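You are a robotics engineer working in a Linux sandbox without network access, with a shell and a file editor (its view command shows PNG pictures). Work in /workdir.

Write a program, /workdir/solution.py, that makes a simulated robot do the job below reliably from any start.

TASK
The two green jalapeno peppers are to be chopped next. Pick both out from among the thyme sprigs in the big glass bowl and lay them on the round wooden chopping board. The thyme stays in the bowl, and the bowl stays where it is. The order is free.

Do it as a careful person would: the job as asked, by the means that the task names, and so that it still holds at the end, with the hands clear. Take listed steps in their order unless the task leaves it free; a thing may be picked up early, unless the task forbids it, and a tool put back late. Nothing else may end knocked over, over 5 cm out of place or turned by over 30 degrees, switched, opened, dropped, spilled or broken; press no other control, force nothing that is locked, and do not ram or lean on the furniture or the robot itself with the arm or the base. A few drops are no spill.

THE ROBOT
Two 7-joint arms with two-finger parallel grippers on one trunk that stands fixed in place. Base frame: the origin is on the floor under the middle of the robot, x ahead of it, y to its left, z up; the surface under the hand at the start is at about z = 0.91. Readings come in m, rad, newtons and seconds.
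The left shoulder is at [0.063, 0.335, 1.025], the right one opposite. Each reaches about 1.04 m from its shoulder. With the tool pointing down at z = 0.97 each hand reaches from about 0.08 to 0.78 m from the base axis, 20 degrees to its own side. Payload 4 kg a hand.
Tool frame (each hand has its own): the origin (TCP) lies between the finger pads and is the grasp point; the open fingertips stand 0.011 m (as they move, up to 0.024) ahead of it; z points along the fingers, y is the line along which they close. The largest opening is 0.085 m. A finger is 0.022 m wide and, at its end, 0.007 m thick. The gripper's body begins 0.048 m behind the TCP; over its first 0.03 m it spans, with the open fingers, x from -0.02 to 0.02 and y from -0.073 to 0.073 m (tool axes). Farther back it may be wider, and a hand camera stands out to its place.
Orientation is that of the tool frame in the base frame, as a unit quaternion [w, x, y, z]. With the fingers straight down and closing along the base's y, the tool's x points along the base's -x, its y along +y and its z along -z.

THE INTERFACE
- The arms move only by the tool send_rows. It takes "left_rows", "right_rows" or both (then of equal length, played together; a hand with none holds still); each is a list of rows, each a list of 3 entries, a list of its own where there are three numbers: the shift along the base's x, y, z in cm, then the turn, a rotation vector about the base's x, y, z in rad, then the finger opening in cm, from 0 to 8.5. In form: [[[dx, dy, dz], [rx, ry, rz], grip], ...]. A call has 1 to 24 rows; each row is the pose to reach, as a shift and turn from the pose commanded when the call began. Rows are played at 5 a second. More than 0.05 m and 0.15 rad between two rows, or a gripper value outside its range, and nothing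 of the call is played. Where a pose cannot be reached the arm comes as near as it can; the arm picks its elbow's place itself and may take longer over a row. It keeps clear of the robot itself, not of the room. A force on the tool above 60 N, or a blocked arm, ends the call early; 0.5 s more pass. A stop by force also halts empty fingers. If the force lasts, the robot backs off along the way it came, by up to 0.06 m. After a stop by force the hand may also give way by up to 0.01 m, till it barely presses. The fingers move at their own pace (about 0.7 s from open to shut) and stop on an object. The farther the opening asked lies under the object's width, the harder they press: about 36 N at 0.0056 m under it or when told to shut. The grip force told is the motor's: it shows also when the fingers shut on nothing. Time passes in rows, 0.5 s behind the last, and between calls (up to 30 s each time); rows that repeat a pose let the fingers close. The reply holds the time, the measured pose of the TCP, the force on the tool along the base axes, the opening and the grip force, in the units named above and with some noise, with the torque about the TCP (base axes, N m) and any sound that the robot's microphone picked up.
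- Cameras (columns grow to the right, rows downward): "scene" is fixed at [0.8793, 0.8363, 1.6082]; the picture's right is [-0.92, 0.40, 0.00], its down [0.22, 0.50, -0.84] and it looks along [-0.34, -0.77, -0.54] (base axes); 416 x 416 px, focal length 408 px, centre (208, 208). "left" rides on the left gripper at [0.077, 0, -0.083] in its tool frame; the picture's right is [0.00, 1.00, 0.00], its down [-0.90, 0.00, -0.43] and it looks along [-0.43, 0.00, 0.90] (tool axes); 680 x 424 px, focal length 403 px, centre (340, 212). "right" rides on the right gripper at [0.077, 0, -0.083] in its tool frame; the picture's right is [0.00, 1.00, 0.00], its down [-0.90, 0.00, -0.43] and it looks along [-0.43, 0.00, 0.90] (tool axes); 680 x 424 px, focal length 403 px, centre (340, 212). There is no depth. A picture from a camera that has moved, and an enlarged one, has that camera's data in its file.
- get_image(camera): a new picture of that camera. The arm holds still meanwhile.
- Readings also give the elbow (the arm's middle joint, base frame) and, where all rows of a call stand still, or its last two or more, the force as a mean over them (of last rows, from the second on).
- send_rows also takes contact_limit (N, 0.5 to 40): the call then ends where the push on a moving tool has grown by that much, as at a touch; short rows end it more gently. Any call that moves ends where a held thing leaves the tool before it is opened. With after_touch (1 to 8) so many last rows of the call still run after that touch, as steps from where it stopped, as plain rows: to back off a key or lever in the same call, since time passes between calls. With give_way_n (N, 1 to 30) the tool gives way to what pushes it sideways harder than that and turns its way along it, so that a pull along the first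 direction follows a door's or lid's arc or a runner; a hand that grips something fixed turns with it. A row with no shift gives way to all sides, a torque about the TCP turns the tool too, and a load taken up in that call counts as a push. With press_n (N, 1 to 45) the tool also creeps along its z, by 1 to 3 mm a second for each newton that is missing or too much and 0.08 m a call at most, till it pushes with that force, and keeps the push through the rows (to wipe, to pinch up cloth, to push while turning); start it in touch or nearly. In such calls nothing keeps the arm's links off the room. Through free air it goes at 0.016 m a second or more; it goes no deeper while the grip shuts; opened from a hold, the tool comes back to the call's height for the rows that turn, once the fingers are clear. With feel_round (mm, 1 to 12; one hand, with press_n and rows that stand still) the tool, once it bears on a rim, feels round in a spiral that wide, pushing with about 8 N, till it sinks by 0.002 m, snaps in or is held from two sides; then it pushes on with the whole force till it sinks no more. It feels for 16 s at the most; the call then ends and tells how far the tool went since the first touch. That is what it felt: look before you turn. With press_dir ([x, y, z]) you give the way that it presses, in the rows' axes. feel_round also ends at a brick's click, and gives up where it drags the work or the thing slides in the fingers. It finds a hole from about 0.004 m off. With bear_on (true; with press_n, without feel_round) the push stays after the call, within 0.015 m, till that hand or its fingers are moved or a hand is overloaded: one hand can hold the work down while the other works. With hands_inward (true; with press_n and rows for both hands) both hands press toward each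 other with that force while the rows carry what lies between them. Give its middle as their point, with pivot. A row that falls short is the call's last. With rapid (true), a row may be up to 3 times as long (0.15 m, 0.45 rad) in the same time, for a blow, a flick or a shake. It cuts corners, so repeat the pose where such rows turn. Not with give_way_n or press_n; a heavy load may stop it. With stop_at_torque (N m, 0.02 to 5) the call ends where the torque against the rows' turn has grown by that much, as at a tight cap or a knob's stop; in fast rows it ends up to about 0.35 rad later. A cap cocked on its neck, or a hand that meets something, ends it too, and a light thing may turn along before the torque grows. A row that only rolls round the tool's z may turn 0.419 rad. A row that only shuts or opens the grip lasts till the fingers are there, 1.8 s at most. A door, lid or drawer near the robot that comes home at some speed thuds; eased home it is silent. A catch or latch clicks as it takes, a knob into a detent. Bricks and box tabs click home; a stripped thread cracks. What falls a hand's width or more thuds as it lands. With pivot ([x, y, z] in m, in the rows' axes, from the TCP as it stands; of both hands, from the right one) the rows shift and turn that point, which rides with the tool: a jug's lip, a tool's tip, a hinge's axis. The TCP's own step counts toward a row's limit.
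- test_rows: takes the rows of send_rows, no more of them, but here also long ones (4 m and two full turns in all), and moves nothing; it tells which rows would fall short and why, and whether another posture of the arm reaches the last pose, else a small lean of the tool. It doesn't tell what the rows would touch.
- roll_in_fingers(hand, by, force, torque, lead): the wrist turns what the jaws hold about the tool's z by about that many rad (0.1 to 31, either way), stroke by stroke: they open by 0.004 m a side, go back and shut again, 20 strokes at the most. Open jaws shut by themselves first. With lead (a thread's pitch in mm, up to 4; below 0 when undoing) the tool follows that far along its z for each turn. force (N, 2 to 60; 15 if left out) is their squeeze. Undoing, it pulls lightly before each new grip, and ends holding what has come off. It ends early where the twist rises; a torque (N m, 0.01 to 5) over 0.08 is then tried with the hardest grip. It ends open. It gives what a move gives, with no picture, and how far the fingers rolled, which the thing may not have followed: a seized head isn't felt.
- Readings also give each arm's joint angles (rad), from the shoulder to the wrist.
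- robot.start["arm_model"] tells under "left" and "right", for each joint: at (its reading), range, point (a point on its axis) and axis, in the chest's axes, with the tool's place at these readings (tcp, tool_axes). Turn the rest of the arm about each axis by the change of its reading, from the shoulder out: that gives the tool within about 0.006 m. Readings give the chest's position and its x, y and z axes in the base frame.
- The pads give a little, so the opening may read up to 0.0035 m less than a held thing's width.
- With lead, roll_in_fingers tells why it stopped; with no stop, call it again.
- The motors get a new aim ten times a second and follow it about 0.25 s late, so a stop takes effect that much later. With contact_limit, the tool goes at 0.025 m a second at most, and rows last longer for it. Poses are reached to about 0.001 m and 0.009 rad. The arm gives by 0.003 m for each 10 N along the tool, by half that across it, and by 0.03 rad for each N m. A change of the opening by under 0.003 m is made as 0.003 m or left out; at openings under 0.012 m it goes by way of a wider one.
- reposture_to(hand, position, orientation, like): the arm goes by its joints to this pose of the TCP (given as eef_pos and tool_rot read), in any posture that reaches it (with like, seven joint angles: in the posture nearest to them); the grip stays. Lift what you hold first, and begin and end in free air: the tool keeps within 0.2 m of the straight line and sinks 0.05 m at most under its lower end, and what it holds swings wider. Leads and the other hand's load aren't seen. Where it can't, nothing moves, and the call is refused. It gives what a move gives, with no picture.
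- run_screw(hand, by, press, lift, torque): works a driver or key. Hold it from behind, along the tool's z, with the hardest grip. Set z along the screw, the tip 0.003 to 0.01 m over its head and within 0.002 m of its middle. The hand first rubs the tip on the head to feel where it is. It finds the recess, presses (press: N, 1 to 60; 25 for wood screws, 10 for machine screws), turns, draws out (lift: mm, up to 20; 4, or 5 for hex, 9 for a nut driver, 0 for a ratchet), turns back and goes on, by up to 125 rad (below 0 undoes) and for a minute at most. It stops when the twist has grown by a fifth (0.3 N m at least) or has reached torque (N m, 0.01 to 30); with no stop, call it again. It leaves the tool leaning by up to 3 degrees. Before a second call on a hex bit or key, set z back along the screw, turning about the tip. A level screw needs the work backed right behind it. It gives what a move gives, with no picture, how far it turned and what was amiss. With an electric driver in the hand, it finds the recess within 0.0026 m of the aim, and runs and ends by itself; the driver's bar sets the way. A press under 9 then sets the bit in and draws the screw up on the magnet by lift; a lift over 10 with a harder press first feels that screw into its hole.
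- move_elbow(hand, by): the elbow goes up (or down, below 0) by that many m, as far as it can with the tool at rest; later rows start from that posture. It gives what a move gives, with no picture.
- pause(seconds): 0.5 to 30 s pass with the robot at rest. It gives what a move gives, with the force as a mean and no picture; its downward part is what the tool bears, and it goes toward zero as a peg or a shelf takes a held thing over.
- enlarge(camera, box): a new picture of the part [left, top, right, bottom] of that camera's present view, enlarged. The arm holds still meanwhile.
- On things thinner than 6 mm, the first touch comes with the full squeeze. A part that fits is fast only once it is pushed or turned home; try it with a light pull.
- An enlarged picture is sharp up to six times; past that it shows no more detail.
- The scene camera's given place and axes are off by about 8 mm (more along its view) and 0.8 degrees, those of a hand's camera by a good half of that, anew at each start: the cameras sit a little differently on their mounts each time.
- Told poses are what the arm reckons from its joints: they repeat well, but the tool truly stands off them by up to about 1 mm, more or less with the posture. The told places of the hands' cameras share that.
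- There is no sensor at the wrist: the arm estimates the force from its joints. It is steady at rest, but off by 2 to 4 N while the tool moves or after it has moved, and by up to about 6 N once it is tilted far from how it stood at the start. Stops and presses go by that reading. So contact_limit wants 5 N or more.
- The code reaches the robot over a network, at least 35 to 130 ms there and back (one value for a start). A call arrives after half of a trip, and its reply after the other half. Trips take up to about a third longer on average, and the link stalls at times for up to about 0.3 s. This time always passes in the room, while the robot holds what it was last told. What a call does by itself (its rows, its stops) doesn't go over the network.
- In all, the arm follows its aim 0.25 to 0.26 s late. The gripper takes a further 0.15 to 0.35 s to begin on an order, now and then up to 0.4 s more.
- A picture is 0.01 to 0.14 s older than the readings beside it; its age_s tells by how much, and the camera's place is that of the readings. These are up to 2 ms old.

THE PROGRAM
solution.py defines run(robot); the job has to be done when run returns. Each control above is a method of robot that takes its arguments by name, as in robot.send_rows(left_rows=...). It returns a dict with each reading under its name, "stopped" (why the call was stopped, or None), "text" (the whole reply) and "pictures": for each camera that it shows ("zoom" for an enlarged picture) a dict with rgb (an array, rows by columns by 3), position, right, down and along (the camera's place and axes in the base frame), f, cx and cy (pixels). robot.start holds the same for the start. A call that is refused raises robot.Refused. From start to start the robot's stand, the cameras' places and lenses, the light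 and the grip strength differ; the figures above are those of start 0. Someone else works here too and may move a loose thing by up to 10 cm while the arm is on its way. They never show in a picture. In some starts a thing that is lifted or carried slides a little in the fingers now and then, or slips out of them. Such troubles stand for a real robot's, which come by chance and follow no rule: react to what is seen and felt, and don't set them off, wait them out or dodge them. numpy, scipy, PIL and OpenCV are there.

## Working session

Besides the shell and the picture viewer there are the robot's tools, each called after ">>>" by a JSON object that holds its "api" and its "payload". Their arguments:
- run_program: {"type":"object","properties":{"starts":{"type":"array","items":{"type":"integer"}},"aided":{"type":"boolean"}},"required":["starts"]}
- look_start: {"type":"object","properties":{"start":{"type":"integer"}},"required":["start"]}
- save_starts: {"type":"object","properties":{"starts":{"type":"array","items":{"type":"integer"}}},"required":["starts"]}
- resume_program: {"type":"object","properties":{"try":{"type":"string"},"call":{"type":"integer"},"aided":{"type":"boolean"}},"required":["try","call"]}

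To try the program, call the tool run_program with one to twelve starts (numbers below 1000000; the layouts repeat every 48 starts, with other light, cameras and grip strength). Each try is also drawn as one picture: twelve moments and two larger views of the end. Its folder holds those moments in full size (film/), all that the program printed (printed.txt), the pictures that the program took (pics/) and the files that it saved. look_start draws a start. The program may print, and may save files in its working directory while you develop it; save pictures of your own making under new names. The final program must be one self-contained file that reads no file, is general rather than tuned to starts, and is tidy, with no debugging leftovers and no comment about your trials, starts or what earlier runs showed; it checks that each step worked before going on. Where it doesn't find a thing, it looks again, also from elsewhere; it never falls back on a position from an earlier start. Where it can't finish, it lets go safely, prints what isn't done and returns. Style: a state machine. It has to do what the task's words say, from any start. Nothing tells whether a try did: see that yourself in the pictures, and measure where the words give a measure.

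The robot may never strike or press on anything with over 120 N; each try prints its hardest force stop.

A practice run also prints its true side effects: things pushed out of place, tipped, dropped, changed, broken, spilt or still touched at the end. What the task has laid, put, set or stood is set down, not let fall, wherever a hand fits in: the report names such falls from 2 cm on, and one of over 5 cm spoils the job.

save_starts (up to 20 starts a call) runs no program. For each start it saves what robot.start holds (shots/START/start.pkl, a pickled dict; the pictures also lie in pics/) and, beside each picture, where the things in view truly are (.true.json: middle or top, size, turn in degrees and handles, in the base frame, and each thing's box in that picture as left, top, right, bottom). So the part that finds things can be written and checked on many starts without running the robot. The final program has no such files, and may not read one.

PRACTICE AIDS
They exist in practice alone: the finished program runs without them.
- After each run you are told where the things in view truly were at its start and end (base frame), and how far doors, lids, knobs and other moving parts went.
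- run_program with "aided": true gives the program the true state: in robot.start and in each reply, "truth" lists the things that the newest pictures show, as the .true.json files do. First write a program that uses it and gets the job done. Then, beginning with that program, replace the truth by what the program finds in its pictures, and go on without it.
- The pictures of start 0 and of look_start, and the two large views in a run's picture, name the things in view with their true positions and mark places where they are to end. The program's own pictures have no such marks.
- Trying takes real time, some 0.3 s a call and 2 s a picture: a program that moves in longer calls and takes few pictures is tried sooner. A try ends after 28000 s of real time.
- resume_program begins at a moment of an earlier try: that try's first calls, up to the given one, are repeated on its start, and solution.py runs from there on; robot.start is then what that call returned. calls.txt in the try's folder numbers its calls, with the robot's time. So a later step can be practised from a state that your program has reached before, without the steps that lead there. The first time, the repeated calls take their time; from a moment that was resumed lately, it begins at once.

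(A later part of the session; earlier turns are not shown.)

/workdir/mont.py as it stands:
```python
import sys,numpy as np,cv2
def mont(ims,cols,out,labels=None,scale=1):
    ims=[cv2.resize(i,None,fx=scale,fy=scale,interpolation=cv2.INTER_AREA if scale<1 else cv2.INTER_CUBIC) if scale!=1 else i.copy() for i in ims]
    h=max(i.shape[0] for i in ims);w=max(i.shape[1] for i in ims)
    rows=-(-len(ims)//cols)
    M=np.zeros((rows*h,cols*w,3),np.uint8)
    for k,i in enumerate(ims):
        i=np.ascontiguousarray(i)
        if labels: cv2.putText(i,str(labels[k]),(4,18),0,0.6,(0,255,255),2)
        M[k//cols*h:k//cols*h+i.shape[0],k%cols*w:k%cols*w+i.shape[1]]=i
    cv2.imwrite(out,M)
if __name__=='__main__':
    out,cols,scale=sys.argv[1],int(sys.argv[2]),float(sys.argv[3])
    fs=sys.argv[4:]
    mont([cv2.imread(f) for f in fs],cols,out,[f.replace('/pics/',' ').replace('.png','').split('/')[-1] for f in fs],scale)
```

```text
truly, parts that move: dishwasher program dial turns from 0 (shut) to 240 (open) degrees: 0 at the start, 0 to 0 on the way, 0 at the end; dishwasher start button slides from 0 (shut) to 2 (open) mm: -0 at the start, -0 to -0 on the way, -0 at the end; dishwasher power button slides from 0 (shut) to 2 (open) mm: -0 at the start, -0 to -0 on the way, -0 at the end
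49, -0.183, 1.018], -78.0), ([0.68, 0.092, 0.953], 1.0)] {'right hand out of reach, approached as far as the arm can': 'row 2 (row 2: joint 4 at its end (1 is at the shoulder); short by 0.007 m and 0.0 rad)'}
pic high None None F None w None None None [([0.749, -0.183, 1.018], -78.0), ([0.68, 0.092, 0.953], 1.0)] {}
carry 55.2 [0.5972, 0.0422, 1.0606] F [-0.7, -0.8, 0.1] w 0.0275 7.2 None [([0.594, 0.05, 1.048], -54.0), ([0.68, 0.092, 0.953], 1.0)] {}
pic over None None F None w None None None [([0.593, 0.05, 1.048], -54.0), ([0.68, 0.092, 0.953], 1.0)] {}
lower 56.5 [0.6034, 0.0494, 0.9874] F [0.5, 0.6, -0.2] w 0.0273 6.6 None [([0.6, 0.057, 0.974], -55.0), ([0.68, 0.092, 0.953], 1.0)] {}
set 59.9 [0.6061, 0.0499, 0.9657] F [-0.9, -1.4, 0.5] w 0.0273 6.9 stopped in row 14 (right hand): the force on the tool changed by as much as was asked; the commanded pose now lies on the row's line, as far along as the tool got [([0.603, 0.058, 0.953], -56.0), ([0.68, 0.092, 0.953], 1.0)] {'stopped in row 14 (right hand)': "the force on the tool changed by as much as was asked; the commanded pose now lies on the row's line, as far along as the tool got"}
pic set None None F None w None None None [([0.603, 0.058, 0.953], -56.0), ([0.68, 0.092, 0.953], 1.0)] {}
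grip 4.2 61.3 [0.6061, 0.0499, 0.9657] F [-0.6, -1.3, -0.1] w 0.042 0.1 None [([0.601, 0.057, 0.952], -55.0), ([0.68, 0.092, 0.953], 1.0)] {}
up 63.1 [0.5959, 0.0425, 1.0649] F [-0.9, 0.3, -0.7] w 0.042 0.0 None [([0.602, 0.057, 0.952], -55.0), ([0.68, 0.092, 0.953], 1.0)] {}
pic left None None F None w None None None [([0.601, 0.057, 0.952], -55.0), ([0.68, 0.092, 0.953], 1.0)] {}
bowlA 66.6 [0.6869, -0.099, 1.1529] F [-0.2, -1.3, 0.9] w 0.0853 0.0 None [([0.601, 0.057, 0.952], -55.0), ([0.68, 0.092, 0.953], 1.0)] {}
pic bowlA None None F None w None None None [([0.601, 0.057, 0.952], -55.0), ([0.68, 0.092, 0.953], 1.0)] {}
bowlB 68.0 [0.6852, -0.2057, 1.0919] F [-1.0, 1.7, -0.5] w 0.0853 0.1 None [([0.601, 0.057, 0.952], -55.0), ([0.68, 0.092, 0.953], 1.0)] {}
pic bowlB None None F None w None None None [([0.601, 0.057, 0.952], -55.0), ([0.68, 0.092, 0.953], 1.0)] {}
end 70.9 [0.5495, 0.0985, 1.2172] F [0.1, -2.0, -0.8] w 0.0853 0.1 None [([0.601, 0.057, 0.952], -55.0), ([0.68, 0.092, 0.953], 1.0)] {}
pic end None None F None w None None None [([0.601, 0.057, 0.952], -55.0), ([0.68, 0.092, 0.953], 1.0)] {}
pic end None None F None w None None None [([0.601, 0.057, 0.952], -55.0), ([0.68, 0.092, 0.953], 1.0)] {}

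start 10: the program crashed; ended at 25 s after 27 calls; force stops 0; side effects: jalapeno is still touched; picture: runs/004_start10/film.png
truly, at the start (base frame, m): jalapeno pepper middle [0.757, -0.23, 0.931], turned -78.0 degrees; round chopping board middle [0.636, 0.15, 0.925], turned -155.0 degrees; jalapeno pepper middle [0.701, -0.229, 0.93], turned -19.0 degrees; peeled onion middle [0.522, 0.063, 0.966], turned -89.0 degrees; green onion trimming middle [0.46, -0.044, 0.912], turned -55.0 degrees; garlic chip middle [0.606, 0.066, 0.942], turned -72.0 degrees; onion peel middle [0.555, -0.518, 0.958], turned -18.0 degrees; onion peel middle [0.54, -0.511, 0.93], turned -90.0 degrees; scrap tub middle [0.575, -0.515, 0.952], turned -90.0 degrees; onion peel middle [0.57, -0.509, 0.934], turned -17.0 degrees; green onion trimming middle [0.563, -0.496, 0.916], turned -10.0 degrees; onion peel middle [0.562, -0.523, 0.938], turned -49.0 degrees; onion peel middle [0.572, -0.541, 0.965], turned 88.0 degrees; onion peel middle [0.593, -0.537, 0.949], turned 20.0 degrees; onion peel middle [0.604, -0.521, 0.933], turned -86.0 degrees; onion peel middle [0.569, -0.548, 0.93], turned 6.0 degrees
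truly, at the end (base frame, m): jalapeno pepper middle [0.757, -0.231, 0.931], turned -78.0 degrees; round chopping board middle [0.636, 0.15, 0.925], turned -155.0 degrees; jalapeno pepper middle [0.676, -0.114, 1.045], turned -10.0 degrees; glass mixing bowl middle [0.739, -0.198, 0.96], turned -90.0 degrees; thyme sprig middle [0.754, -0.15, 0.932], turned 4.0 degrees; thyme sprig middle [0.769, -0.165, 0.942], turned 1.0 degrees; thyme sprig middle [0.768, -0.17, 0.93], turned 1.0 degrees; thyme sprig middle [0.776, -0.182, 0.943], turned -4.0 degrees; thyme sprig middle [0.772, -0.202, 0.943], turned -14.0 degrees; thyme sprig middle [0.777, -0.19, 0.932], turned -3.0 degrees; thyme sprig middle [0.781, -0.204, 0.933], turned -10.0 degrees; garlic chip middle [0.606, 0.066, 0.942], turned -72.0 degrees; peeled onion middle [0.522, 0.063, 0.966], turned -89.0 degrees; green onion trimming middle [0.46, -0.044, 0.912], turned -55.0 degrees; corn cob middle [0.92, 0.018, 0.934], turned -113.0 degrees; white wine bottle middle [0.845, -0.375, 1.058], turned -160.0 degrees
[0.7053, -0.2341, 0.9438] F [-2.2, -1.8, 4.5] w 0.0281 1.4 None [([0.757, -0.231, 0.931], -78.0), ([0.701, -0.23, 0.93], -20.0)] {}
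grip 2.4 19.6 [0.7052, -0.2337, 0.944] F [-2.3, -2.3, 4.1] w 0.0256 5.5 None [([0.757, -0.231, 0.931], -78.0), ([0.701, -0.23, 0.93], -20.0)] {}
pic held None None F None w None None None [([0.757, -0.231, 0.931], -78.0), ([0.701, -0.23, 0.93], -20.0)] {}
lift 21.0 [0.7022, -0.2311, 0.9904] F [-0.8, -1.5, -0.7] w 0.0256 5.0 None [([0.757, -0.231, 0.931], -78.0), ([0.698, -0.227, 0.977], -19.0)] {}
pic lifted None None F None w None None None [([0.757, -0.231, 0.931], -78.0), ([0.697, -0.227, 0.977], -19.0)] {}
lift 22.3 [0.689, -0.2347, 1.0611] F [-0.9, -0.2, 0.6] w 0.0256 5.0 None [([0.757, -0.231, 0.931], -78.0), ([0.684, -0.231, 1.047], -19.0)] {}
pic high None None F None w None None None [([0.757, -0.231, 0.931], -78.0), ([0.684, -0.231, 1.047], -19.0)] {}
carry 24.4 [0.6802, -0.1181, 1.0597] F [-1.3, -1.7, 0.2] w 0.0256 4.8 None [([0.757, -0.231, 0.931], -78.0), ([0.675, -0.115, 1.046], -10.0)] {'right hand out of reach, approached as far as the arm can': 'row 4 (row 4: joint 1 at its end (1 is at the shoulder); short by 0.016 m and 0.017 rad)'}
pic over None None F None w None None None [([0.757, -0.231, 0.931], -78.0), ([0.675, -0.115, 1.046], -10.0)] {}
lower 25.2 [0.6807, -0.1169, 1.0588] F [-1.9, -0.3, -0.3] w 0.0256 4.4 None [([0.757, -0.231, 0.931], -78.0), ([0.676, -0.114, 1.045], -10.0)] {'right hand out of reach, approached as far as the arm can': 'row 1 (row 1: joint 1 at its end (1 is at the shoulder); short by 0.023 m and 0.035 rad)'}
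Traceback (most recent call last):
  File "solution.py", line 17, in run
    try: go(robot,log)
         ~~^^^^^^^^^^^
  File "solution.py", line 78, in go
    move('set',s-[0,0,0.008],R2,2.4,step=0.002,contact_limit=5);pic('set')
    ~~~~^^^^^^^^^^^^^^^^^^^^^^^^^^^^^^^^^^^^^^^^^^^^^^^^^^^^^^^
  File "solution.py", line 28, in move
    r=robot.send_rows(right_rows=[[list(d*100*i/n),list(w*i/n),g] for i in range(1,n+1)],**k)
Refused: the rows must be a list of 1 to 24 entries

start 11: the program ran to its end; ended at 72 s after 64 calls; force stops 0; side effects: none; picture: runs/004_start11/film.png
truly, at the start (base frame, m): jalapeno pepper middle [0.807, -0.18, 0.931], turned -78.0 degrees; round chopping board middle [0.686, 0.2, 0.925], turned -155.0 degrees; jalapeno pepper middle [0.751, -0.179, 0.93], turned -19.0 degrees; peeled onion middle [0.572, 0.113, 0.966], turned -89.0 degrees; green onion trimming middle [0.51, 0.006, 0.912], turned -55.0 degrees; garlic chip middle [0.656, 0.116, 0.942], turned -72.0 degrees; onion peel middle [0.605, -0.468, 0.958], turned -18.0 degrees; onion peel middle [0.59, -0.461, 0.93], turned -90.0 degrees; green onion trimming middle [0.613, -0.446, 0.916], turned -10.0 degrees; onion peel middle [0.62, -0.459, 0.934], turned -17.0 degrees; scrap tub middle [0.625, -0.465, 0.952], turned -90.0 degrees; onion peel middle [0.612, -0.473, 0.938], turned -49.0 degrees; onion peel middle [0.622, -0.491, 0.965], turned 88.0 degrees; dishwasher start button middle [0.442, -0.03, 0.771], slid to -0.0 (shut 0.0, open 0.002); onion peel middle [0.643, -0.487, 0.949], turned 20.0 degrees; dishwasher program dial middle [0.433, 0.25, 0.777], turned to 0.0 degrees (shut 0.0, open 240.0)
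truly, at the end (base frame, m): jalapeno pepper middle [0.654, 0.059, 0.953], turned -56.0 degrees; round chopping board middle [0.686, 0.2, 0.925], turned -155.0 degrees; jalapeno pepper middle [0.733, 0.094, 0.952], turned 1.0 degrees; peeled onion middle [0.572, 0.113, 0.966], turned -89.0 degrees; garlic chip middle [0.656, 0.116, 0.942], turned -72.0 degrees; green onion trimming middle [0.51, 0.006, 0.912], turned -55.0 degrees; thyme sprig middle [0.804, -0.1, 0.932], turned 4.0 degrees; glass mixing bowl middle [0.789, -0.148, 0.96], turned -90.0 degrees; thyme sprig middle [0.819, -0.115, 0.942], turned 1.0 degrees; dishwasher start button middle [0.442, -0.03, 0.771], slid to -0.0 (shut 0.0, open 0.002); dishwasher program dial middle [0.433, 0.25, 0.777], turned to 0.0 degrees (shut 0.0, open 240.0); thyme sprig middle [0.817, -0.12, 0.93], turned 1.0 degrees; thyme sprig middle [0.826, -0.131, 0.943], turned -3.0 degrees; thyme sprig middle [0.823, -0.152, 0.943], turned -15.0 degrees; thyme sprig middle [0.827, -0.139, 0.932], turned -4.0 degrees
truly, parts that move: dishwasher start button slides from 0 (shut) to 2 (open) mm: -0 at the start, -0 to -0 on the way, -0 at the end; dishwasher program dial turns from 0 (shut) to 240 (open) degrees: 0 at the start, 0 to 0 on the way, 0 at the end
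.181, 0.979], -78.0), ([0.733, 0.094, 0.952], 1.0)] {}
lift 52.2 [0.78, -0.1949, 1.0608] F [1.2, -0.2, -2.3] w 0.0275 9.3 None [([0.783, -0.186, 1.046], -78.0), ([0.733, 0.094, 0.952], 1.0)] {}
pic high None None F None w None None None [([0.783, -0.186, 1.046], -78.0), ([0.733, 0.094, 0.952], 1.0)] {}
carry 54.6 [0.6339, 0.0357, 1.0633] F [1.3, 0.0, -1.1] w 0.0275 9.6 None [([0.634, 0.045, 1.048], -57.0), ([0.733, 0.094, 0.952], 1.0)] {}
pic over None None F None w None None None [([0.633, 0.046, 1.049], -56.0), ([0.733, 0.094, 0.952], 1.0)] {}
lower 56.2 [0.6514, 0.0473, 0.9901] F [0.1, 0.2, -2.1] w 0.0275 8.8 None [([0.651, 0.057, 0.975], -57.0), ([0.733, 0.094, 0.952], 1.0)] {}
set 59.9 [0.6554, 0.0496, 0.9676] F [0.5, -1.7, 0.5] w 0.0272 9.0 stopped in row 15 (right hand): the force on the tool changed by as much as was asked; the commanded pose now lies on the row's line, as far along as the tool got [([0.655, 0.059, 0.953], -56.0), ([0.733, 0.094, 0.952], 1.0)] {'stopped in row 15 (right hand)': "the force on the tool changed by as much as was asked; the commanded pose now lies on the row's line, as far along as the tool got"}
pic set None None F None w None None None [([0.655, 0.059, 0.953], -56.0), ([0.733, 0.094, 0.952], 1.0)] {}
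grip 4.2 61.6 [0.6554, 0.0497, 0.9676] F [0.2, -0.9, 0.0] w 0.0425 0.0 None [([0.654, 0.059, 0.953], -56.0), ([0.733, 0.094, 0.952], 1.0)] {}
up 63.5 [0.6321, 0.0346, 1.0663] F [1.6, 0.0, -2.1] w 0.0425 0.1 None [([0.653, 0.058, 0.952], -55.0), ([0.733, 0.094, 0.952], 1.0)] {}
pic left None None F None w None None None [([0.654, 0.059, 0.952], -56.0), ([0.733, 0.094, 0.952], 1.0)] {}
bowlA 67.0 [0.7372, -0.0991, 1.1507] F [0.6, 0.5, -1.2] w 0.0847 0.1 None [([0.654, 0.059, 0.953], -56.0), ([0.733, 0.094, 0.952], 1.0)] {}
pic bowlA None None F None w None None None [([0.654, 0.059, 0.953], -56.0), ([0.733, 0.094, 0.952], 1.0)] {}
bowlB 68.7 [0.7349, -0.2034, 1.094] F [0.7, 1.0, -0.6] w 0.0847 0.0 None [([0.654, 0.059, 0.953], -56.0), ([0.733, 0.094, 0.952], 1.0)] {}
pic bowlB None None F None w None None None [([0.654, 0.059, 0.953], -56.0), ([0.733, 0.094, 0.952], 1.0)] {}
end 71.7 [0.6052, 0.1037, 1.2146] F [0.5, -0.8, -1.9] w 0.0847 0.0 None [([0.654, 0.059, 0.953], -56.0), ([0.733, 0.094, 0.952], 1.0)] {}
pic end None None F None w None None None [([0.654, 0.059, 0.953], -56.0), ([0.733, 0.094, 0.952], 1.0)] {}
pic end None None F None w None None None [([0.654, 0.059, 0.953], -56.0), ([0.733, 0.094, 0.952], 1.0)] {}
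```

```bash
cd /workdir; python3 - <<'E'
import pickle,glob
for s in range(36):
    S=pickle.load(open(f'shots/{s}/start.pkl','rb'));print(s,S['right_joint angles'],S['right_elbow'],'| L',S['left_joint angles'][:4])
E
for s in 5 1; do grep -v '^pic' runs/004_start$s/printed.txt | sed 's/stopped in row \([0-9]*\).*got \[/STOP\1 [/; s/{.stopped.*//; s/right hand out of reach, approached as far as the arm can//' | cut -c1-175 | head -27; done
```

```text
0 [-0.599, 0.255, -1.189, 1.344, 0.237, 1.696, 2.594] [0.138, -0.394, 1.4329] | L [0.576, 0.145, -0.068, 1.319]
1 [0.501, 0.061, -0.038, 1.215, 0.002, 1.866, 2.602] [0.085, -0.323, 1.445] | L [0.607, 0.18, -0.066, 1.278]
2 [0.559, 0.016, 0.051, 1.312, 0.0, 1.813, 2.634] [0.068, -0.3311, 1.4461] | L [0.661, 0.106, 0.068, 1.365]
3 [-0.684, 0.106, 0.18, 1.206, -0.019, 1.831, -2.283] [0.092, -0.363, 1.4433] | L [0.552, 0.099, -0.035, 1.248]
4 [0.204, 0.079, -0.398, 1.403, 0.031, 1.665, 2.543] [0.0911, -0.3301, 1.4442] | L [0.202, 0.08, -0.401, 1.401]
5 [1.44, -0.159, 0.82, 1.326, 0.124, 1.922, 2.559] [0.0592, -0.392, 1.4409] | L [0.581, 0.157, -0.061, 1.199]
6 [0.473, -0.024, -0.005, 1.431, 0.0, 1.737, 2.662] [0.053, -0.3399, 1.445] | L [0.625, 0.115, 0.021, 1.354]
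7 [0.564, 0.113, -0.049, 1.358, 0.005, 1.672, 2.531] [0.1031, -0.3091, 1.443] | L [0.503, 0.035, -0.028, 1.328]
8 [-0.52, 0.099, 0.372, 1.251, -0.037, 1.796, -2.26] [0.0951, -0.3571, 1.443] | L [0.586, 0.195, -0.108, 1.26]
9 [0.532, 0.075, -0.044, 1.4, 0.002, 1.669, 2.564] [0.0899, -0.3189, 1.4442] | L [0.604, 0.11, 0.002, 1.361]
10 [2.023, -0.422, 1.232, 1.421, 0.414, 1.845, 2.438] [0.1421, -0.4758, 1.411] | L [0.689, 0.255, -0.019, 1.04]
11 [-0.305, 0.23, -0.859, 1.297, 0.175, 1.693, 2.625] [0.145, -0.3652, 1.4359] | L [0.55, 0.18, -0.138, 1.279]
12 [0.365, 0.075, -0.225, 1.401, 0.017, 1.667, 2.553] [0.0897, -0.324, 1.4442] | L [0.183, 0.08, -0.424, 1.4]
13 [-0.335, 0.084, 0.567, 1.4, -0.045, 1.67, -2.244] [0.0951, -0.349, 1.4442] | L [0.581, 0.127, -0.037, 1.274]
14 [0.538, 0.019, 0.026, 1.319, 0.0, 1.803, 2.63] [0.07, -0.331, 1.445] | L [0.515, 0.143, -0.136, 1.323]
15 [0.548, -0.03, 0.066, 1.426, 0.002, 1.747, 2.66] [0.0518, -0.341, 1.445] | L [0.649, 0.227, -0.045, 1.08]
16 [0.531, 0.03, 0.009, 1.311, 0.0, 1.801, 2.62] [0.074, -0.3282, 1.445] | L [0.609, 0.187, -0.07, 1.269]
17 [0.499, 0.063, -0.037, 1.189, 0.002, 1.892, 2.606] [0.0861, -0.322, 1.445] | L [0.483, 0.087, -0.101, 1.283]
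18 [0.552, -0.035, 0.075, 1.428, 0.003, 1.751, 2.663] [0.051, -0.3421, 1.445] | L [0.529, 0.101, -0.077, 1.372]
19 [-0.653, 0.267, -1.258, 1.351, 0.257, 1.702, 2.58] [0.138, -0.4021, 1.4321] | L [0.553, 0.056, 0.0, 1.354]
20 [-0.7, 0.298, -1.353, 1.356, 0.293, 1.71, 2.541] [0.1431, -0.4142, 1.4291] | L [0.634, 0.15, -0.003, 1.312]
21 [0.536, 0.052, -0.01, 1.309, 0.0, 1.78, 2.597] [0.0819, -0.3229, 1.4451] | L [0.538, 0.066, -0.01, 1.244]
22 [-0.319, 0.213, -0.845, 1.309, 0.161, 1.688, 2.648] [0.138, -0.3639, 1.437] | L [0.586, 0.159, -0.051, 1.15]
23 [0.569, -0.005, 0.089, 1.278, 0.0, 1.871, 2.66] [0.0607, -0.3361, 1.4459] | L [0.623, 0.122, 0.01, 1.346]
24 [0.206, 0.068, -0.382, 1.412, 0.026, 1.665, 2.557] [0.087, -0.3299, 1.4448] | L [0.538, 0.161, -0.134, 1.302]
25 [-0.606, 0.251, -1.19, 1.347, 0.234, 1.696, 2.601] [0.1359, -0.394, 1.4339] | L [0.623, 0.171, -0.037, 1.288]
26 [-0.291, 0.105, 0.634, 1.251, -0.065, 1.805, -2.236] [0.104, -0.35, 1.443] | L [0.398, 0.126, -0.253, 1.347]
27 [0.517, 0.131, -0.122, 1.337, 0.017, 1.674, 2.505] [0.11, -0.308, 1.442] | L [0.264, 0.065, -0.318, 1.415]
28 [-0.559, 0.288, -1.211, 1.325, 0.272, 1.707, 2.541] [0.1521, -0.3982, 1.4301] | L [0.571, 0.14, -0.068, 1.326]
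29 [-0.449, 0.236, -1.016, 1.319, 0.204, 1.693, 2.609] [0.1401, -0.378, 1.4352] | L [0.503, 0.108, -0.098, 1.236]
30 [2.354, -0.363, 1.597, 1.382, 0.368, 1.737, 2.447] [0.1699, -0.423, 1.4201] | L [0.586, 0.138, -0.047, 1.33]
31 [-0.443, 0.243, -1.023, 1.314, 0.209, 1.695, 2.602] [0.1432, -0.379, 1.4351] | L [0.677, 0.18, 0.021, 1.276]
32 [0.204, 0.079, -0.4, 1.401, 0.031, 1.665, 2.543] [0.0912, -0.33, 1.444] | L [0.641, 0.131, 0.023, 1.335]
33 [-0.555, 0.288, -1.208, 1.321, 0.272, 1.707, 2.543] [0.1519, -0.398, 1.43] | L [0.435, 0.108, -0.171, 1.225]
34 [0.552, 0.08, -0.03, 1.393, 0.002, 1.669, 2.56] [0.091, -0.3169, 1.444] | L [0.45, 0.087, -0.134, 1.248]
35 [0.517, 0.054, -0.005, 1.178, 0.0, 1.909, 2.618] [0.082, -0.3229, 1.4449] | L [0.578, 0.127, -0.047, 1.34]
turn 3.1 [0.5007, -0.25, 1.1792] F [-0.9, 2.0, -1.4] w 0.0853 0.0 None [([0.757, -0.23, 0.931], -78.0), ([0.701, -0.229, 0.93], -19.0)] {}
board 5.5 [0.5482, 0.0505, 1.2178] F [-0.5, 0.2, -1.6] w 0.0853 0.1 None [([0.757, -0.23, 0.931], -78.0), ([0.701, -0.229, 0.93], -19.0)] {}
bowlA 7.8 [0.6863, -0.1489, 1.1518] F [-0.1, 3.8, 0.1] w 0.0853 0.1 None [([0.757, -0.23, 0.931], -78.0), ([0.701, -0.229, 0.93], -19.0)] {}
bowlB 9.2 [0.6844, -0.2519, 1.0925] F [-2.5, 2.2, 0.3] w 0.0853 0.1 None [([0.757, -0.23, 0.931], -78.0), ([0.701, -0.229, 0.93], -19.0)] {}
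tilt 0.2 d 0.013551473160851937
hover 10.8 [0.6881, -0.2349, 1.0299] F [0.6, 3.4, -0.5] w 0.0464 0.1 None [([0.757, -0.23, 0.931], -78.0), ([0.701, -0.229, 0.93], -19.0)] {}
near 11.8 [0.7007, -0.2329, 0.9724] F [0.8, 0.6, 0.3] w 0.0464 0.0 None [([0.757, -0.23, 0.931], -78.0), ([0.701, -0.229, 0.93], -19.0)] {}
down 13.6 [0.7058, -0.232, 0.9428] F [-1.6, 2.5, 1.6] w 0.0461 0.1 None [([0.757, -0.23, 0.931], -78.0), ([0.701, -0.229, 0.93], -19.0)] {}
touch 15.4 [0.7055, -0.2324, 0.9427] F [1.3, 2.6, 1.3] w 0.0461 0.1 STOP6 [([0.757, -0.23, 0.931], -78.0), ([0.701, -0.229, 0.93], -19.0)] 
back 16.2 [0.7057, -0.2324, 0.9427] F [1.6, 0.6, 1.6] w 0.0464 1.0 None [([0.757, -0.23, 0.931], -78.0), ([0.701, -0.229, 0.93], -19.0)] {}
grip 3.2 17.6 [0.7053, -0.2321, 0.9434] F [0.5, 0.2, 4.2] w 0.0328 1.6 None [([0.757, -0.231, 0.931], -78.0), ([0.701, -0.229, 0.93], -19.0)] {}
grip 2.8 18.9 [0.7051, -0.2326, 0.9436] F [0.9, 0.5, 3.6] w 0.0284 1.2 None [([0.757, -0.231, 0.931], -78.0), ([0.701, -0.229, 0.93], -19.0)] {}
grip 2.4 20.3 [0.705, -0.2326, 0.9437] F [1.1, 0.0, 3.7] w 0.0256 6.5 None [([0.757, -0.231, 0.931], -78.0), ([0.701, -0.229, 0.93], -19.0)] {}
lift 22.2 [0.7026, -0.2319, 0.9899] F [-1.4, 2.8, 0.1] w 0.0256 3.3 None [([0.755, -0.231, 0.931], -76.0), ([0.699, -0.228, 0.976], -19.0)] {}
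lift 23.4 [0.6877, -0.2351, 1.061] F [0.8, 3.1, -2.0] w 0.0256 3.8 None [([0.755, -0.231, 0.931], -76.0), ([0.684, -0.232, 1.048], -19.0)] {}
carry 25.7 [0.6703, 0.0306, 1.0596] F [0.7, 0.5, -0.3] w 0.0256 3.5 None [([0.755, -0.231, 0.931], -76.0), ([0.665, 0.032, 1.047], 3.0)] {}
lower 26.9 [0.6823, 0.0388, 0.987] F [2.1, 1.5, 0.6] w 0.0256 3.5 None [([0.755, -0.231, 0.931], -76.0), ([0.677, 0.04, 0.974], 3.0)] {}
set 30.0 [0.6853, 0.0397, 0.9659] F [-0.2, 0.4, 1.5] w 0.0256 3.7 STOP13 [([0.755, -0.231, 0.931], -76.0), ([0.68, 0.041, 0.953], 2.0)] 
grip 4.2 31.4 [0.6853, 0.0397, 0.9659] F [-0.5, 1.1, 1.1] w 0.0425 0.1 None [([0.755, -0.231, 0.931], -76.0), ([0.68, 0.044, 0.953], 2.0)] {}
up 33.2 [0.6687, 0.0294, 1.0652] F [0.7, 1.2, -1.8] w 0.0425 0.1 None [([0.755, -0.231, 0.931], -76.0), ([0.68, 0.044, 0.953], 3.0)] {}
bowlA 35.1 [0.6866, -0.1478, 1.1522] F [-1.0, 2.3, 0.3] w 0.0853 0.0 None [([0.755, -0.231, 0.931], -76.0), ([0.682, -0.032, 0.952], -25.0)] {}
bowlB 36.5 [0.6847, -0.2519, 1.092] F [-1.1, 3.9, 1.3] w 0.0853 0.0 None [([0.755, -0.231, 0.931], -76.0), ([0.682, -0.032, 0.952], -25.0)] {}
tilt 0.1 d 0.0120559293818923
hover 40.1 [0.747, -0.2404, 1.03] F [-0.1, 2.1, -1.0] w 0.0464 0.1 None [([0.755, -0.231, 0.931], -76.0), ([0.682, -0.032, 0.952], -25.0)] {}
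near 41.1 [0.7527, -0.2387, 0.9722] F [-1.0, 1.8, 0.1] w 0.0464 0.0 None [([0.755, -0.231, 0.931], -76.0), ([0.682, -0.032, 0.952], -25.0)] {}
down 43.0 [0.7554, -0.239, 0.941] F [0.1, 3.0, 1.3] w 0.0464 0.2 None [([0.755, -0.231, 0.931], -76.0), ([0.682, -0.032, 0.952], -25.0)] {}
grip 3.2 44.6 [0.7549, -0.239, 0.9419] F [-1.5, 2.5, 2.5] w 0.0328 0.9 None [([0.755, -0.231, 0.931], -76.0), ([0.682, -0.032, 0.952], -25.0)] {}
turn 3.0 [0.5002, -0.2501, 1.1794] F [0.5, 2.0, -0.2] w 0.0851 0.1 None [([0.807, -0.18, 0.931], -78.0), ([0.751, -0.179, 0.93], -19.0)] {}
board 5.8 [0.6054, 0.1047, 1.2155] F [0.3, 0.2, -0.7] w 0.0851 0.2 None [([0.807, -0.18, 0.931], -78.0), ([0.751, -0.179, 0.93], -19.0)] {}
bowlA 8.1 [0.7369, -0.1003, 1.1527] F [-0.1, 1.4, -1.2] w 0.0851 0.1 None [([0.807, -0.18, 0.931], -78.0), ([0.751, -0.179, 0.93], -19.0)] {}
bowlB 10.4 [0.7359, -0.2028, 1.0903] F [-0.2, -0.1, -0.8] w 0.0851 0.0 None [([0.807, -0.18, 0.931], -78.0), ([0.751, -0.179, 0.93], -19.0)] {}
tilt 0.4 d 0.018489602072582472
hover 12.0 [0.7172, -0.1915, 1.0297] F [0.0, 1.4, -1.2] w 0.046 0.0 None [([0.807, -0.18, 0.931], -78.0), ([0.751, -0.179, 0.93], -19.0)] {}
near 13.9 [0.7397, -0.1851, 0.9741] F [0.4, 0.9, -1.1] w 0.046 0.1 None [([0.807, -0.18, 0.931], -78.0), ([0.751, -0.179, 0.93], -19.0)] {}
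down 16.0 [0.7485, -0.1833, 0.9514] F [0.9, 2.1, -1.2] w 0.0464 0.3 STOP1 [([0.807, -0.181, 0.931], -78.0), ([0.751, -0.179, 0.93], -18.0)] 
touch 18.1 [0.7505, -0.1831, 0.9479] F [2.3, 3.5, 0.5] w 0.046 0.1 STOP7 [([0.807, -0.181, 0.931], -78.0), ([0.751, -0.179, 0.93], -18.0)] 
back 18.9 [0.7505, -0.1828, 0.9484] F [2.8, 3.8, 2.7] w 0.0464 0.5 None [([0.807, -0.181, 0.931], -78.0), ([0.751, -0.179, 0.93], -19.0)] {}
grip 3.2 20.4 [0.7505, -0.1834, 0.9478] F [1.9, 2.5, 2.6] w 0.0323 0.4 None [([0.807, -0.181, 0.931], -78.0), ([0.751, -0.179, 0.93], -19.0)] {}
grip 2.8 21.6 [0.7503, -0.1833, 0.9473] F [1.9, 2.2, 2.6] w 0.0284 0.2 None [([0.807, -0.181, 0.931], -78.0), ([0.751, -0.179, 0.93], -19.0)] {}
grip 2.4 23.2 [0.7503, -0.1835, 0.9473] F [0.6, 1.9, 2.1] w 0.026 6.4 None [([0.807, -0.181, 0.931], -78.0), ([0.751, -0.18, 0.93], -19.0)] {}
lift 24.7 [0.744, -0.185, 0.9943] F [0.4, 1.5, -1.8] w 0.026 6.5 None [([0.806, -0.181, 0.931], -78.0), ([0.745, -0.181, 0.977], -19.0)] {}
lift 26.0 [0.717, -0.19, 1.0578] F [-0.9, 1.6, -2.1] w 0.026 6.7 None [([0.806, -0.181, 0.931], -78.0), ([0.717, -0.186, 1.041], -19.0)] {}
carry 28.5 [0.704, 0.0708, 1.059] F [0.5, 0.2, -2.0] w 0.026 6.6 None [([0.806, -0.181, 0.931], -78.0), ([0.703, 0.074, 1.042], 1.0)] {}
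lower 30.1 [0.7298, 0.085, 0.9888] F [0.8, -0.3, -0.2] w 0.026 6.4 None [([0.806, -0.181, 0.931], -78.0), ([0.729, 0.089, 0.972], 1.0)] {}
set 33.9 [0.7359, 0.0898, 0.9689] F [0.5, 0.9, 0.2] w 0.026 6.1 STOP14 [([0.806, -0.181, 0.931], -78.0), ([0.735, 0.094, 0.952], 1.0)] 
grip 4.2 35.4 [0.735, 0.0885, 0.969] F [1.0, 0.8, 1.1] w 0.0425 0.5 None [([0.806, -0.181, 0.931], -78.0), ([0.735, 0.097, 0.952], -3.0)] {}
up 37.2 [0.7028, 0.07, 1.0629] F [0.8, 0.6, -0.9] w 0.042 0.0 None [([0.806, -0.181, 0.931], -78.0), ([0.735, 0.099, 0.953], -5.0)] {}
bowlA 39.1 [0.737, -0.0993, 1.1524] F [-0.1, 1.5, -0.8] w 0.0851 0.0 None [([0.806, -0.181, 0.931], -78.0), ([0.738, 0.107, 0.953], -10.0)] {}
bowlB 40.6 [0.7348, -0.2041, 1.0914] F [-0.2, 0.7, -0.2] w 0.0851 0.1 None [([0.806, -0.181, 0.931], -78.0), ([0.74, 0.111, 0.953], -14.0)] {}
tilt 0.28 d 0.01721027315078014
hover 43.8 [0.7784, -0.1943, 1.0319] F [-0.8, 1.9, 0.6] w 0.0464 0.0 None [([0.806, -0.181, 0.931], -78.0), ([0.743, 0.118, 0.953], -19.0)] {}
near 45.0 [0.7953, -0.1913, 0.9752] F [0.5, 1.7, -0.8] w 0.0464 0.1 None [([0.806, -0.181, 0.931], -78.0), ([0.745, 0.121, 0.953], -22.0)] {}
down 46.9 [0.8027, -0.1897, 0.9465] F [-1.1, 1.4, 2.4] w 0.0464 0.2 None [([0.806, -0.181, 0.931], -78.0), ([0.747, 0.125, 0.953], -26.0)] {}
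grip 3.2 48.5 [0.8023, -0.1899, 0.9462] F [-0.8, 1.6, 1.2] w 0.0328 0.8 None [([0.806, -0.181, 0.931], -78.0), ([0.75, 0.128, 0.953], -29.0)] {}
```

```bash
cd /workdir; cat > hist.py <<'E'
import pickle,sys,numpy as np
for d in sys.argv[1:]:
    L=pickle.load(open(d+'/log.pkl','rb'));print(d)
    for size in (0.099,0.094):
        last=None;t=0;out=[]
        for tag,r in L:
            t=r.get('t',t)
            for u in r.get('truth',[]):
                if 'jala' in u['name'] and u['size'][0]==size:
                    k=np.array([*np.array(u['centre'])*1000,u['yaw'],u['tilt']/2])
                    if (last is None or abs(k-last).max()>3.5) and u['centre'][2]<0.965:
                        out.append(f"{t} {tag} {k[0]:.0f},{k[1]:.0f},{k[2]:.0f} y{u['yaw']:.0f} r{u['tilt']}");last=k
        print('  ',' | '.join(out))
E
python3 hist.py runs/004_start{0,1,2,4,5,6,7,9,11}; grep -v '^pic' runs/004_start0/printed.txt | sed 's/stopped in row \([0-9]*\).*got \[/STOP\1 [/; s/{.stopped.*//; s/right hand out of reach, approached as far as the arm can//' | cut -c1-300 | sed -n 13,20p
```

```text
runs/004_start0
   0.0 start 701,-229,930 y-19 r36 | 24.5 bowlA 701,-224,930 y-21 r28 | 47.9 set 677,41,953 y-1 r37 | 49.5 grip 677,43,952 y-2 r29 | 51.5 up 676,45,953 y4 r34 | 54.2 bowlA 667,78,954 y33 r61
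   0.0 start 757,-230,931 y-78 r23 | 79.6 set 603,6,953 y-55 r28
runs/004_start1
   0.0 start 751,-179,930 y-19 r36 | 33.9 set 735,94,952 y1 r37 | 35.4 grip 735,97,952 y-3 r36 | 39.1 bowlA 738,107,953 y-10 r43 | 40.6 bowlB 740,111,953 y-14 r43 | 43.8 hover 743,118,953 y-19 r42 | 46.9 down 747,125,953 y-26 r42 | 49.6 grip 752,131,953 y-32 r42 | 52.7 lift 757,136,953 y-38 r42 | 54.2 lift 761,139,953 y-42 r42 | 56.5 carry 765,143,953 y-47 r42 | 61.8 set 777,150,953 y-60 r41 | 63.3 grip 788,154,953 y-72 r41 | 65.1 up 793,155,953 y-77 r41 | 74.8 end 797,155,953 y-81 r41
   0.0 start 807,-180,931 y-78 r23 | 61.8 set 655,58,952 y-55 r28
runs/004_start2
   0.0 start 701,-129,930 y-19 r36 | 34.2 set 682,143,952 y1 r37 | 35.7 grip 680,137,953 y-5 r23
   0.0 start 757,-130,931 y-78 r23 | 60.9 set 601,107,962 y-54 r30 | 62.5 grip 608,106,953 y-55 r18
runs/004_start4
   0.0 start 701,-179,930 y-19 r36 | 29.8 set 681,91,953 y2 r40
   0.0 start 757,-180,931 y-78 r23 | 56.7 set 602,59,952 y-59 r32
runs/004_start5
   0.0 start 701,-229,930 y-19 r36 | 30.0 set 680,41,953 y2 r37 | 35.1 bowlA 682,-32,952 y-25 r34
   0.0 start 757,-230,931 y-78 r23 | 57.6 set 602,7,953 y-52 r28
runs/004_start6
   0.0 start 751,-179,930 y-19 r36 | 30.1 set 734,93,953 y2 r43
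   0.0 start 807,-180,931 y-78 r23 | 56.1 set 654,59,953 y-59 r26
runs/004_start7
   0.0 start 701,-129,930 y-19 r36 | 31.7 set 682,143,953 y1 r38 | 35.6 up 684,157,953 y-11 r30
   0.0 start 757,-130,931 y-78 r23 | 59.3 set 603,108,953 y-55 r27
runs/004_start9
   0.0 start 701,-179,930 y-19 r36 | 31.2 set 681,93,953 y1 r39
   0.0 start 757,-180,931 y-78 r23 | 59.9 set 603,58,953 y-56 r25 | 61.3 grip 601,57,952 y-55 r35
runs/004_start11
   0.0 start 751,-179,930 y-19 r36 | 31.7 set 734,94,952 y1 r37
   0.0 start 807,-180,931 y-78 r23 | 59.9 set 655,59,953 y-56 r24 | 63.5 up 653,58,952 y-55 r32
grip 2.4 21.4 [0.7062, -0.2326, 0.9451] F [1.5, -1.2, 5.1] w 0.024 30.5 None [([0.757, -0.23, 0.931], -78.0), ([0.701, -0.23, 0.93], -19.0)] {}
lift 22.3 [0.7043, -0.2329, 0.951] F [0.7, 1.0, 1.3] w 0.0256 10.7 stopped in row 1 (right hand): the held thing left the tool; the commanded pose is now the measured one [([0.757, -0.23, 0.931], -78.0), ([0.701, -0.229, 0.93], -20.0)] 
bowlA 24.5 [0.6858, -0.1467, 1.1525] F [2.4, 1.0, -1.0] w 0.0852 0.1 None [([0.757, -0.23, 0.931], -78.0), ([0.701, -0.224, 0.93], -21.0)] {}
bowlB 26.1 [0.6851, -0.2528, 1.0924] F [1.6, 0.8, 1.1] w 0.0852 0.1 None [([0.757, -0.23, 0.931], -78.0), ([0.701, -0.224, 0.93], -21.0)] {}
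tilt 0.2 d 0.013730314370500757
hover 27.6 [0.6881, -0.2303, 1.0299] F [0.9, 0.6, -1.1] w 0.0464 0.0 None [([0.757, -0.23, 0.931], -78.0), ([0.701, -0.224, 0.93], -21.0)] {}
near 28.8 [0.6998, -0.228, 0.9721] F [0.5, 0.2, -0.4] w 0.0464 0.1 None [([0.757, -0.23, 0.931], -78.0), ([0.701, -0.224, 0.93], -21.0)] {}
down 30.8 [0.7055, -0.2274, 0.9441] F [0.0, 0.3, 4.0] w 0.0464 0.9 None [([0.757, -0.23, 0.931], -78.0), ([0.701, -0.224, 0.93], -21.0)] {}
```

```bash
cd /workdir; cp solution.py aided1.py; sed -n 26,36p runs/004_start5/calls.txt; cat > solution.py <<'E'
import numpy as np
def run(robot):
    def show(r):print(r.get('t'),[(t['centre'],t['yaw'],t['tilt']) for t in r['truth'] if 'jala' in t['name']][1])
    for i in range(5): show(robot.pause(seconds=0.6))
    for i in range(8): show(robot.send_rows(right_rows=[[[0,-2,0.5],[0,0,0],4.2]]))
E
python3 - <<'E'
import pickle,cv2
from mont import mont
L=pickle.load(open('runs/004_start6/log.pkl','rb'))
I=[(t,r['pictures']['right']['rgb'][...,::-1]) for t,r in L if 'right' in r.get('pictures',{})]
I=I[1:]
mont([i for t,i in I],5,'v/a.png',[t for t,i in I],0.52)
E
```

```text
26 26.9 s send_rows
27 30.0 s send_rows
28 30.1 s get_image
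29 31.4 s send_rows
30 33.2 s send_rows
31 33.2 s get_image
32 35.1 s send_rows
33 35.1 s get_image
34 36.5 s send_rows
35 36.6 s get_image
36 40.1 s send_rows
```

View /workdir/v/a.png

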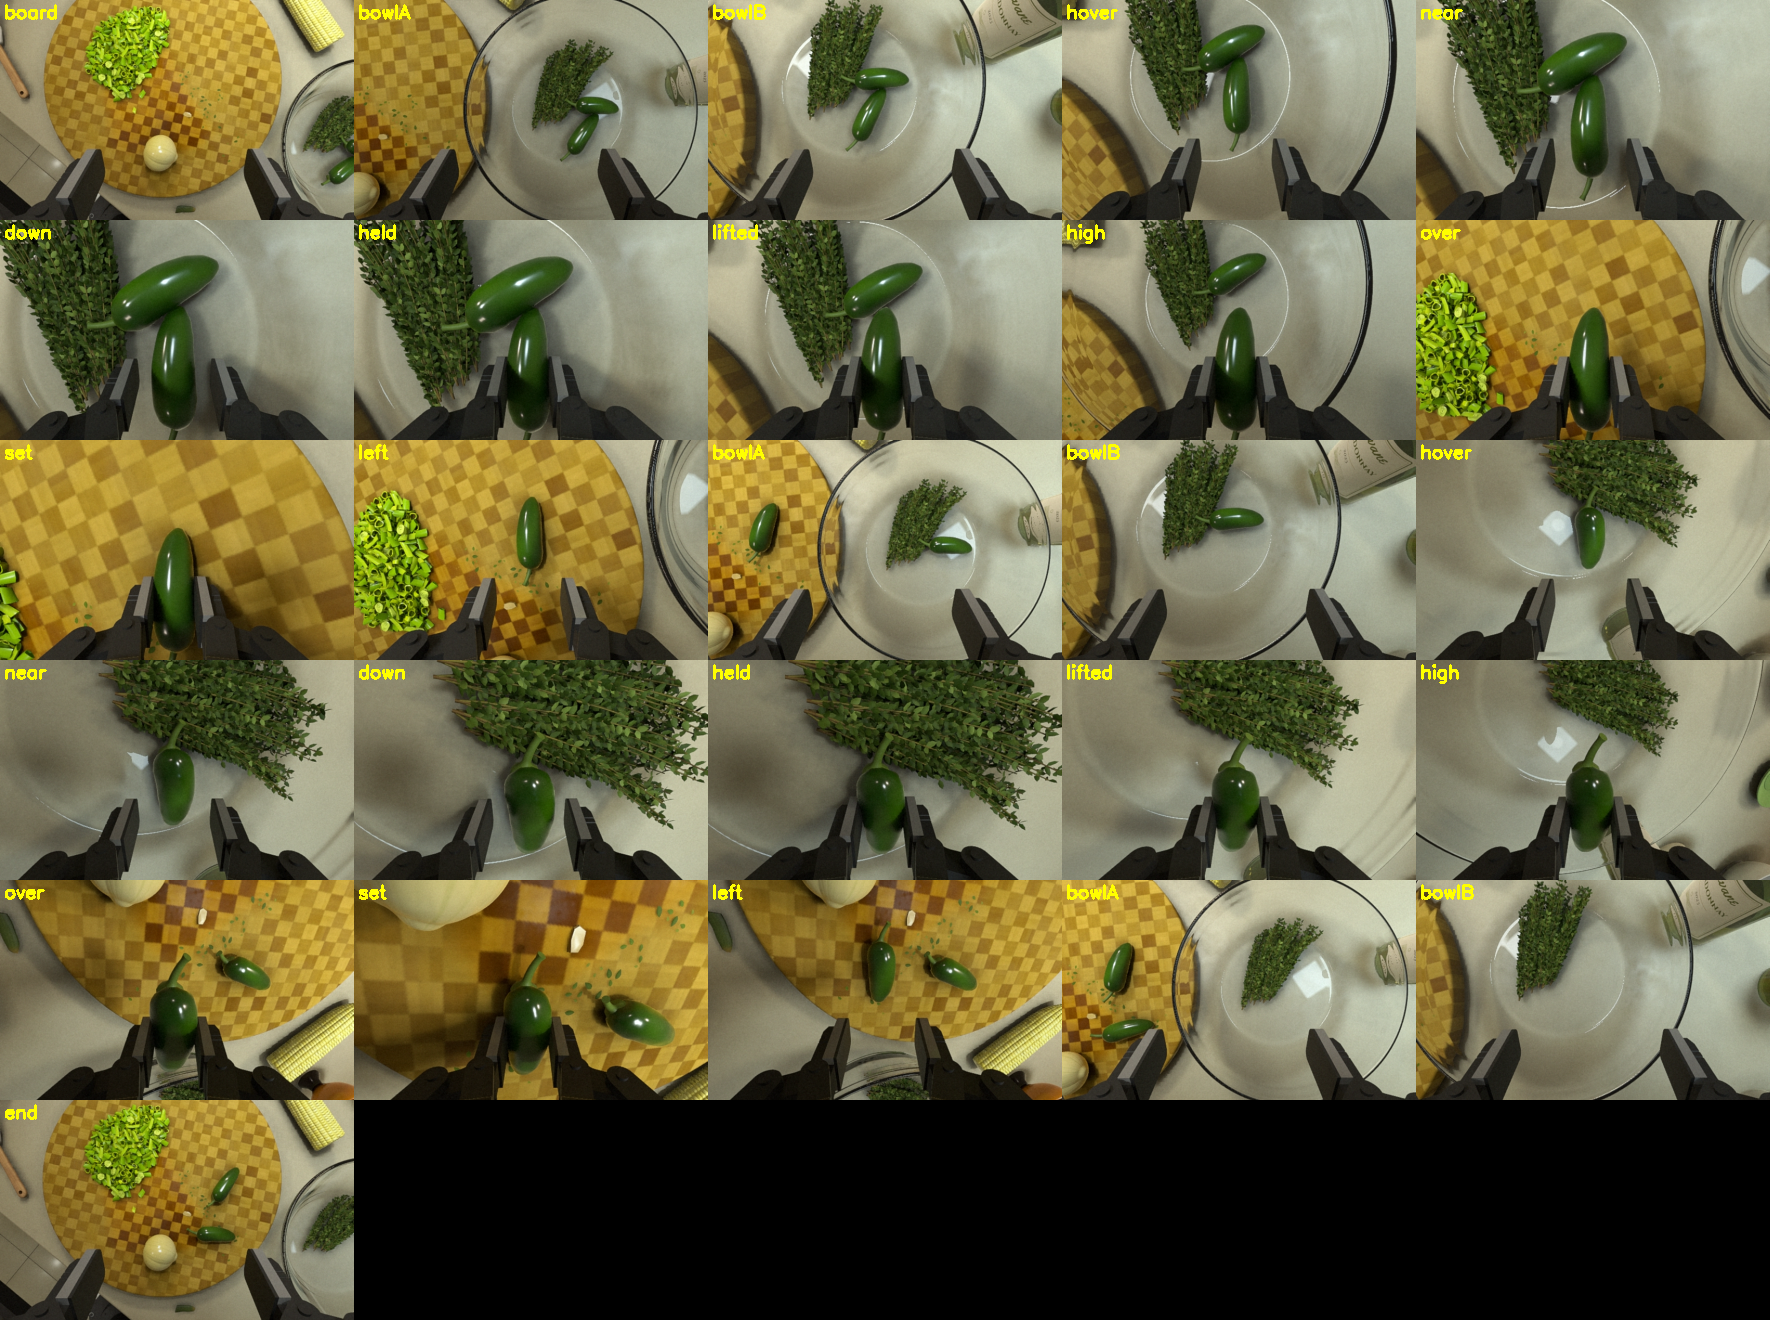

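>>> {"api": "resume_program", "payload": {"try": "runs/004_start5", "call": 31, "aided": true}}

```text
start 5: the program ran to its end; ended at 46 s after 13 calls; force stops 0; side effects: none; picture: runs/005_start5/film.png
truly, at the start (base frame, m): jalapeno pepper middle [0.757, -0.23, 0.931], turned -78.0 degrees; round chopping board middle [0.636, 0.15, 0.925], turned -155.0 degrees; jalapeno pepper middle [0.701, -0.229, 0.93], turned -19.0 degrees; peeled onion middle [0.522, 0.063, 0.966], turned -89.0 degrees; green onion trimming middle [0.46, -0.044, 0.912], turned -55.0 degrees; garlic chip middle [0.606, 0.066, 0.942], turned -72.0 degrees; dishwasher program dial middle [0.383, 0.2, 0.777], turned to 0.0 degrees (shut 0.0, open 240.0)
truly, at the end (base frame, m): jalapeno pepper middle [0.755, -0.231, 0.931], turned -76.0 degrees; round chopping board middle [0.636, 0.15, 0.925], turned -155.0 degrees; jalapeno pepper middle [0.691, -0.037, 0.953], turned -43.0 degrees; glass mixing bowl middle [0.739, -0.198, 0.96], turned -90.0 degrees; thyme sprig middle [0.754, -0.15, 0.932], turned 4.0 degrees; thyme sprig middle [0.769, -0.165, 0.942], turned 1.0 degrees; thyme sprig middle [0.776, -0.182, 0.943], turned -4.0 degrees; thyme sprig middle [0.768, -0.17, 0.93], turned 1.0 degrees; thyme sprig middle [0.772, -0.202, 0.943], turned -14.0 degrees; thyme sprig middle [0.777, -0.19, 0.932], turned -3.0 degrees; thyme sprig middle [0.781, -0.204, 0.933], turned -10.0 degrees; garlic chip middle [0.606, 0.066, 0.942], turned -72.0 degrees; peeled onion middle [0.522, 0.063, 0.966], turned -89.0 degrees; green onion trimming middle [0.46, -0.044, 0.912], turned -55.0 degrees; white wine bottle middle [0.845, -0.375, 1.058], turned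 -160.0 degrees; lid middle [0.845, -0.375, 1.197], turned -160.0 degrees
truly, parts that move: dishwasher program dial turns from 0 (shut) to 240 (open) degrees: 0 at the start, 0 to 0 on the way, 0 at the end; dishwasher start button slides from 0 (shut) to 2 (open) mm: -0 at the start, -0 to -0 on the way, -0 at the end
34.4 ([0.693, -0.034, 0.953], -46.0, 154)
35.6 ([0.691, -0.037, 0.953], -43.0, 168)
36.7 ([0.691, -0.037, 0.953], -43.0, 168)
37.9 ([0.691, -0.037, 0.953], -43.0, 168)
39.0 ([0.691, -0.037, 0.953], -43.0, 168)
40.0 ([0.691, -0.037, 0.953], -43.0, 168)
41.1 ([0.691, -0.037, 0.953], -43.0, 168)
41.8 ([0.691, -0.037, 0.953], -43.0, 168)
42.7 ([0.691, -0.037, 0.953], -43.0, 168)
43.5 ([0.691, -0.037, 0.953], -43.0, 168)
44.2 ([0.691, -0.037, 0.953], -43.0, 168)
45.2 ([0.691, -0.037, 0.953], -43.0, 168)
45.9 ([0.691, -0.037, 0.953], -43.0, 168)
```

```bash
cd /workdir; cat > data.py <<'E'
import pickle,glob,numpy as np
def pics(pattern,tags=None,cam='right'):
    for d in sorted(glob.glob(pattern),key=lambda d:(d.split('_')[0],int(d.split('start')[1]))):
        try: L=pickle.load(open(d+'/log.pkl','rb'))
        except FileNotFoundError: continue
        st=None
        for tag,r in L:
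            if 'right_eef_pos' in r: st=r
            if cam in r.get('pictures',{}) and (tags is None or tag in tags):
                yield d.split('/')[-1],tag,r['pictures'][cam],st,r.get('truth',[])
E
cat > feat.py <<'E'
import numpy as np,cv2
from data import pics
from mont import mont
def rect(p,c,half,z,res=0.001):
    n=int(half/res);a=np.arange(-n,n+1)*res
    P=np.stack(np.broadcast_arrays(c[0]+a[:,None],c[1]+a[None,:],z),-1)-p['position']
    d=P@p['along'];u=p['cx']+p['f']*(P@p['right'])/d-.5;v=p['cy']+p['f']*(P@p['down'])/d-.5
    return cv2.remap(p['rgb'],u.astype('f4'),v.astype('f4'),cv2.INTER_LINEAR)
disc=lambda d:cv2.getStructuringElement(cv2.MORPH_ELLIPSE,(d,d))
out=[];seen=set()
for d,tag,p,st,T in pics('runs/004_*',['bowlA']):
    if d in seen or d[-1] in '38':continue
    seen.add(d)
    rgb=p['rgb'].reshape(-1,3).astype(float);s=1-rgb.min(1)/(rgb.max(1)+1)
    w=np.median(rgb[(s<0.42)&(rgb.max(1)>80)],0);print(d,w)
    c=[t['centre'] for t in T if 'jala' in t['name']][0]
    I=rect(p,np.add(c,[-0.01,0.02,0]),0.09,0.93);F=I.astype('f4')*(160/w).astype('f4')
    B=cv2.GaussianBlur(F,(0,0),1.0)+8
    a=np.log(B[...,1]/B[...,0]);b=np.log(B[...,1]/B[...,2])
    g=np.log(cv2.GaussianBlur(F[...,1],(0,0),0.6)+15)
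    bh=cv2.morphologyEx(np.minimum(g,np.log(110)),cv2.MORPH_BLACKHAT,disc(7))
    G=lambda x:cv2.applyColorMap(np.clip(x*255,0,255).astype('u1'),cv2.COLORMAP_JET)
    out+=[I[...,::-1],G(a),G(b/2),G(bh*2)]
mont(out,8,'v/a.png',None,1.15)
E
python3 feat.py
```

```text
004_start0 [161. 157. 133.]
004_start1 [203. 197. 159.]
004_start2 [187. 176. 142.]
004_start4 [218. 196. 157.]
004_start5 [173. 162. 137.]
004_start6 [141. 141. 121.]
004_start7 [224. 213. 174.]
004_start9 [235. 215. 172.]
004_start10 [174. 163. 139.]
004_start11 [217. 189. 151.]
```

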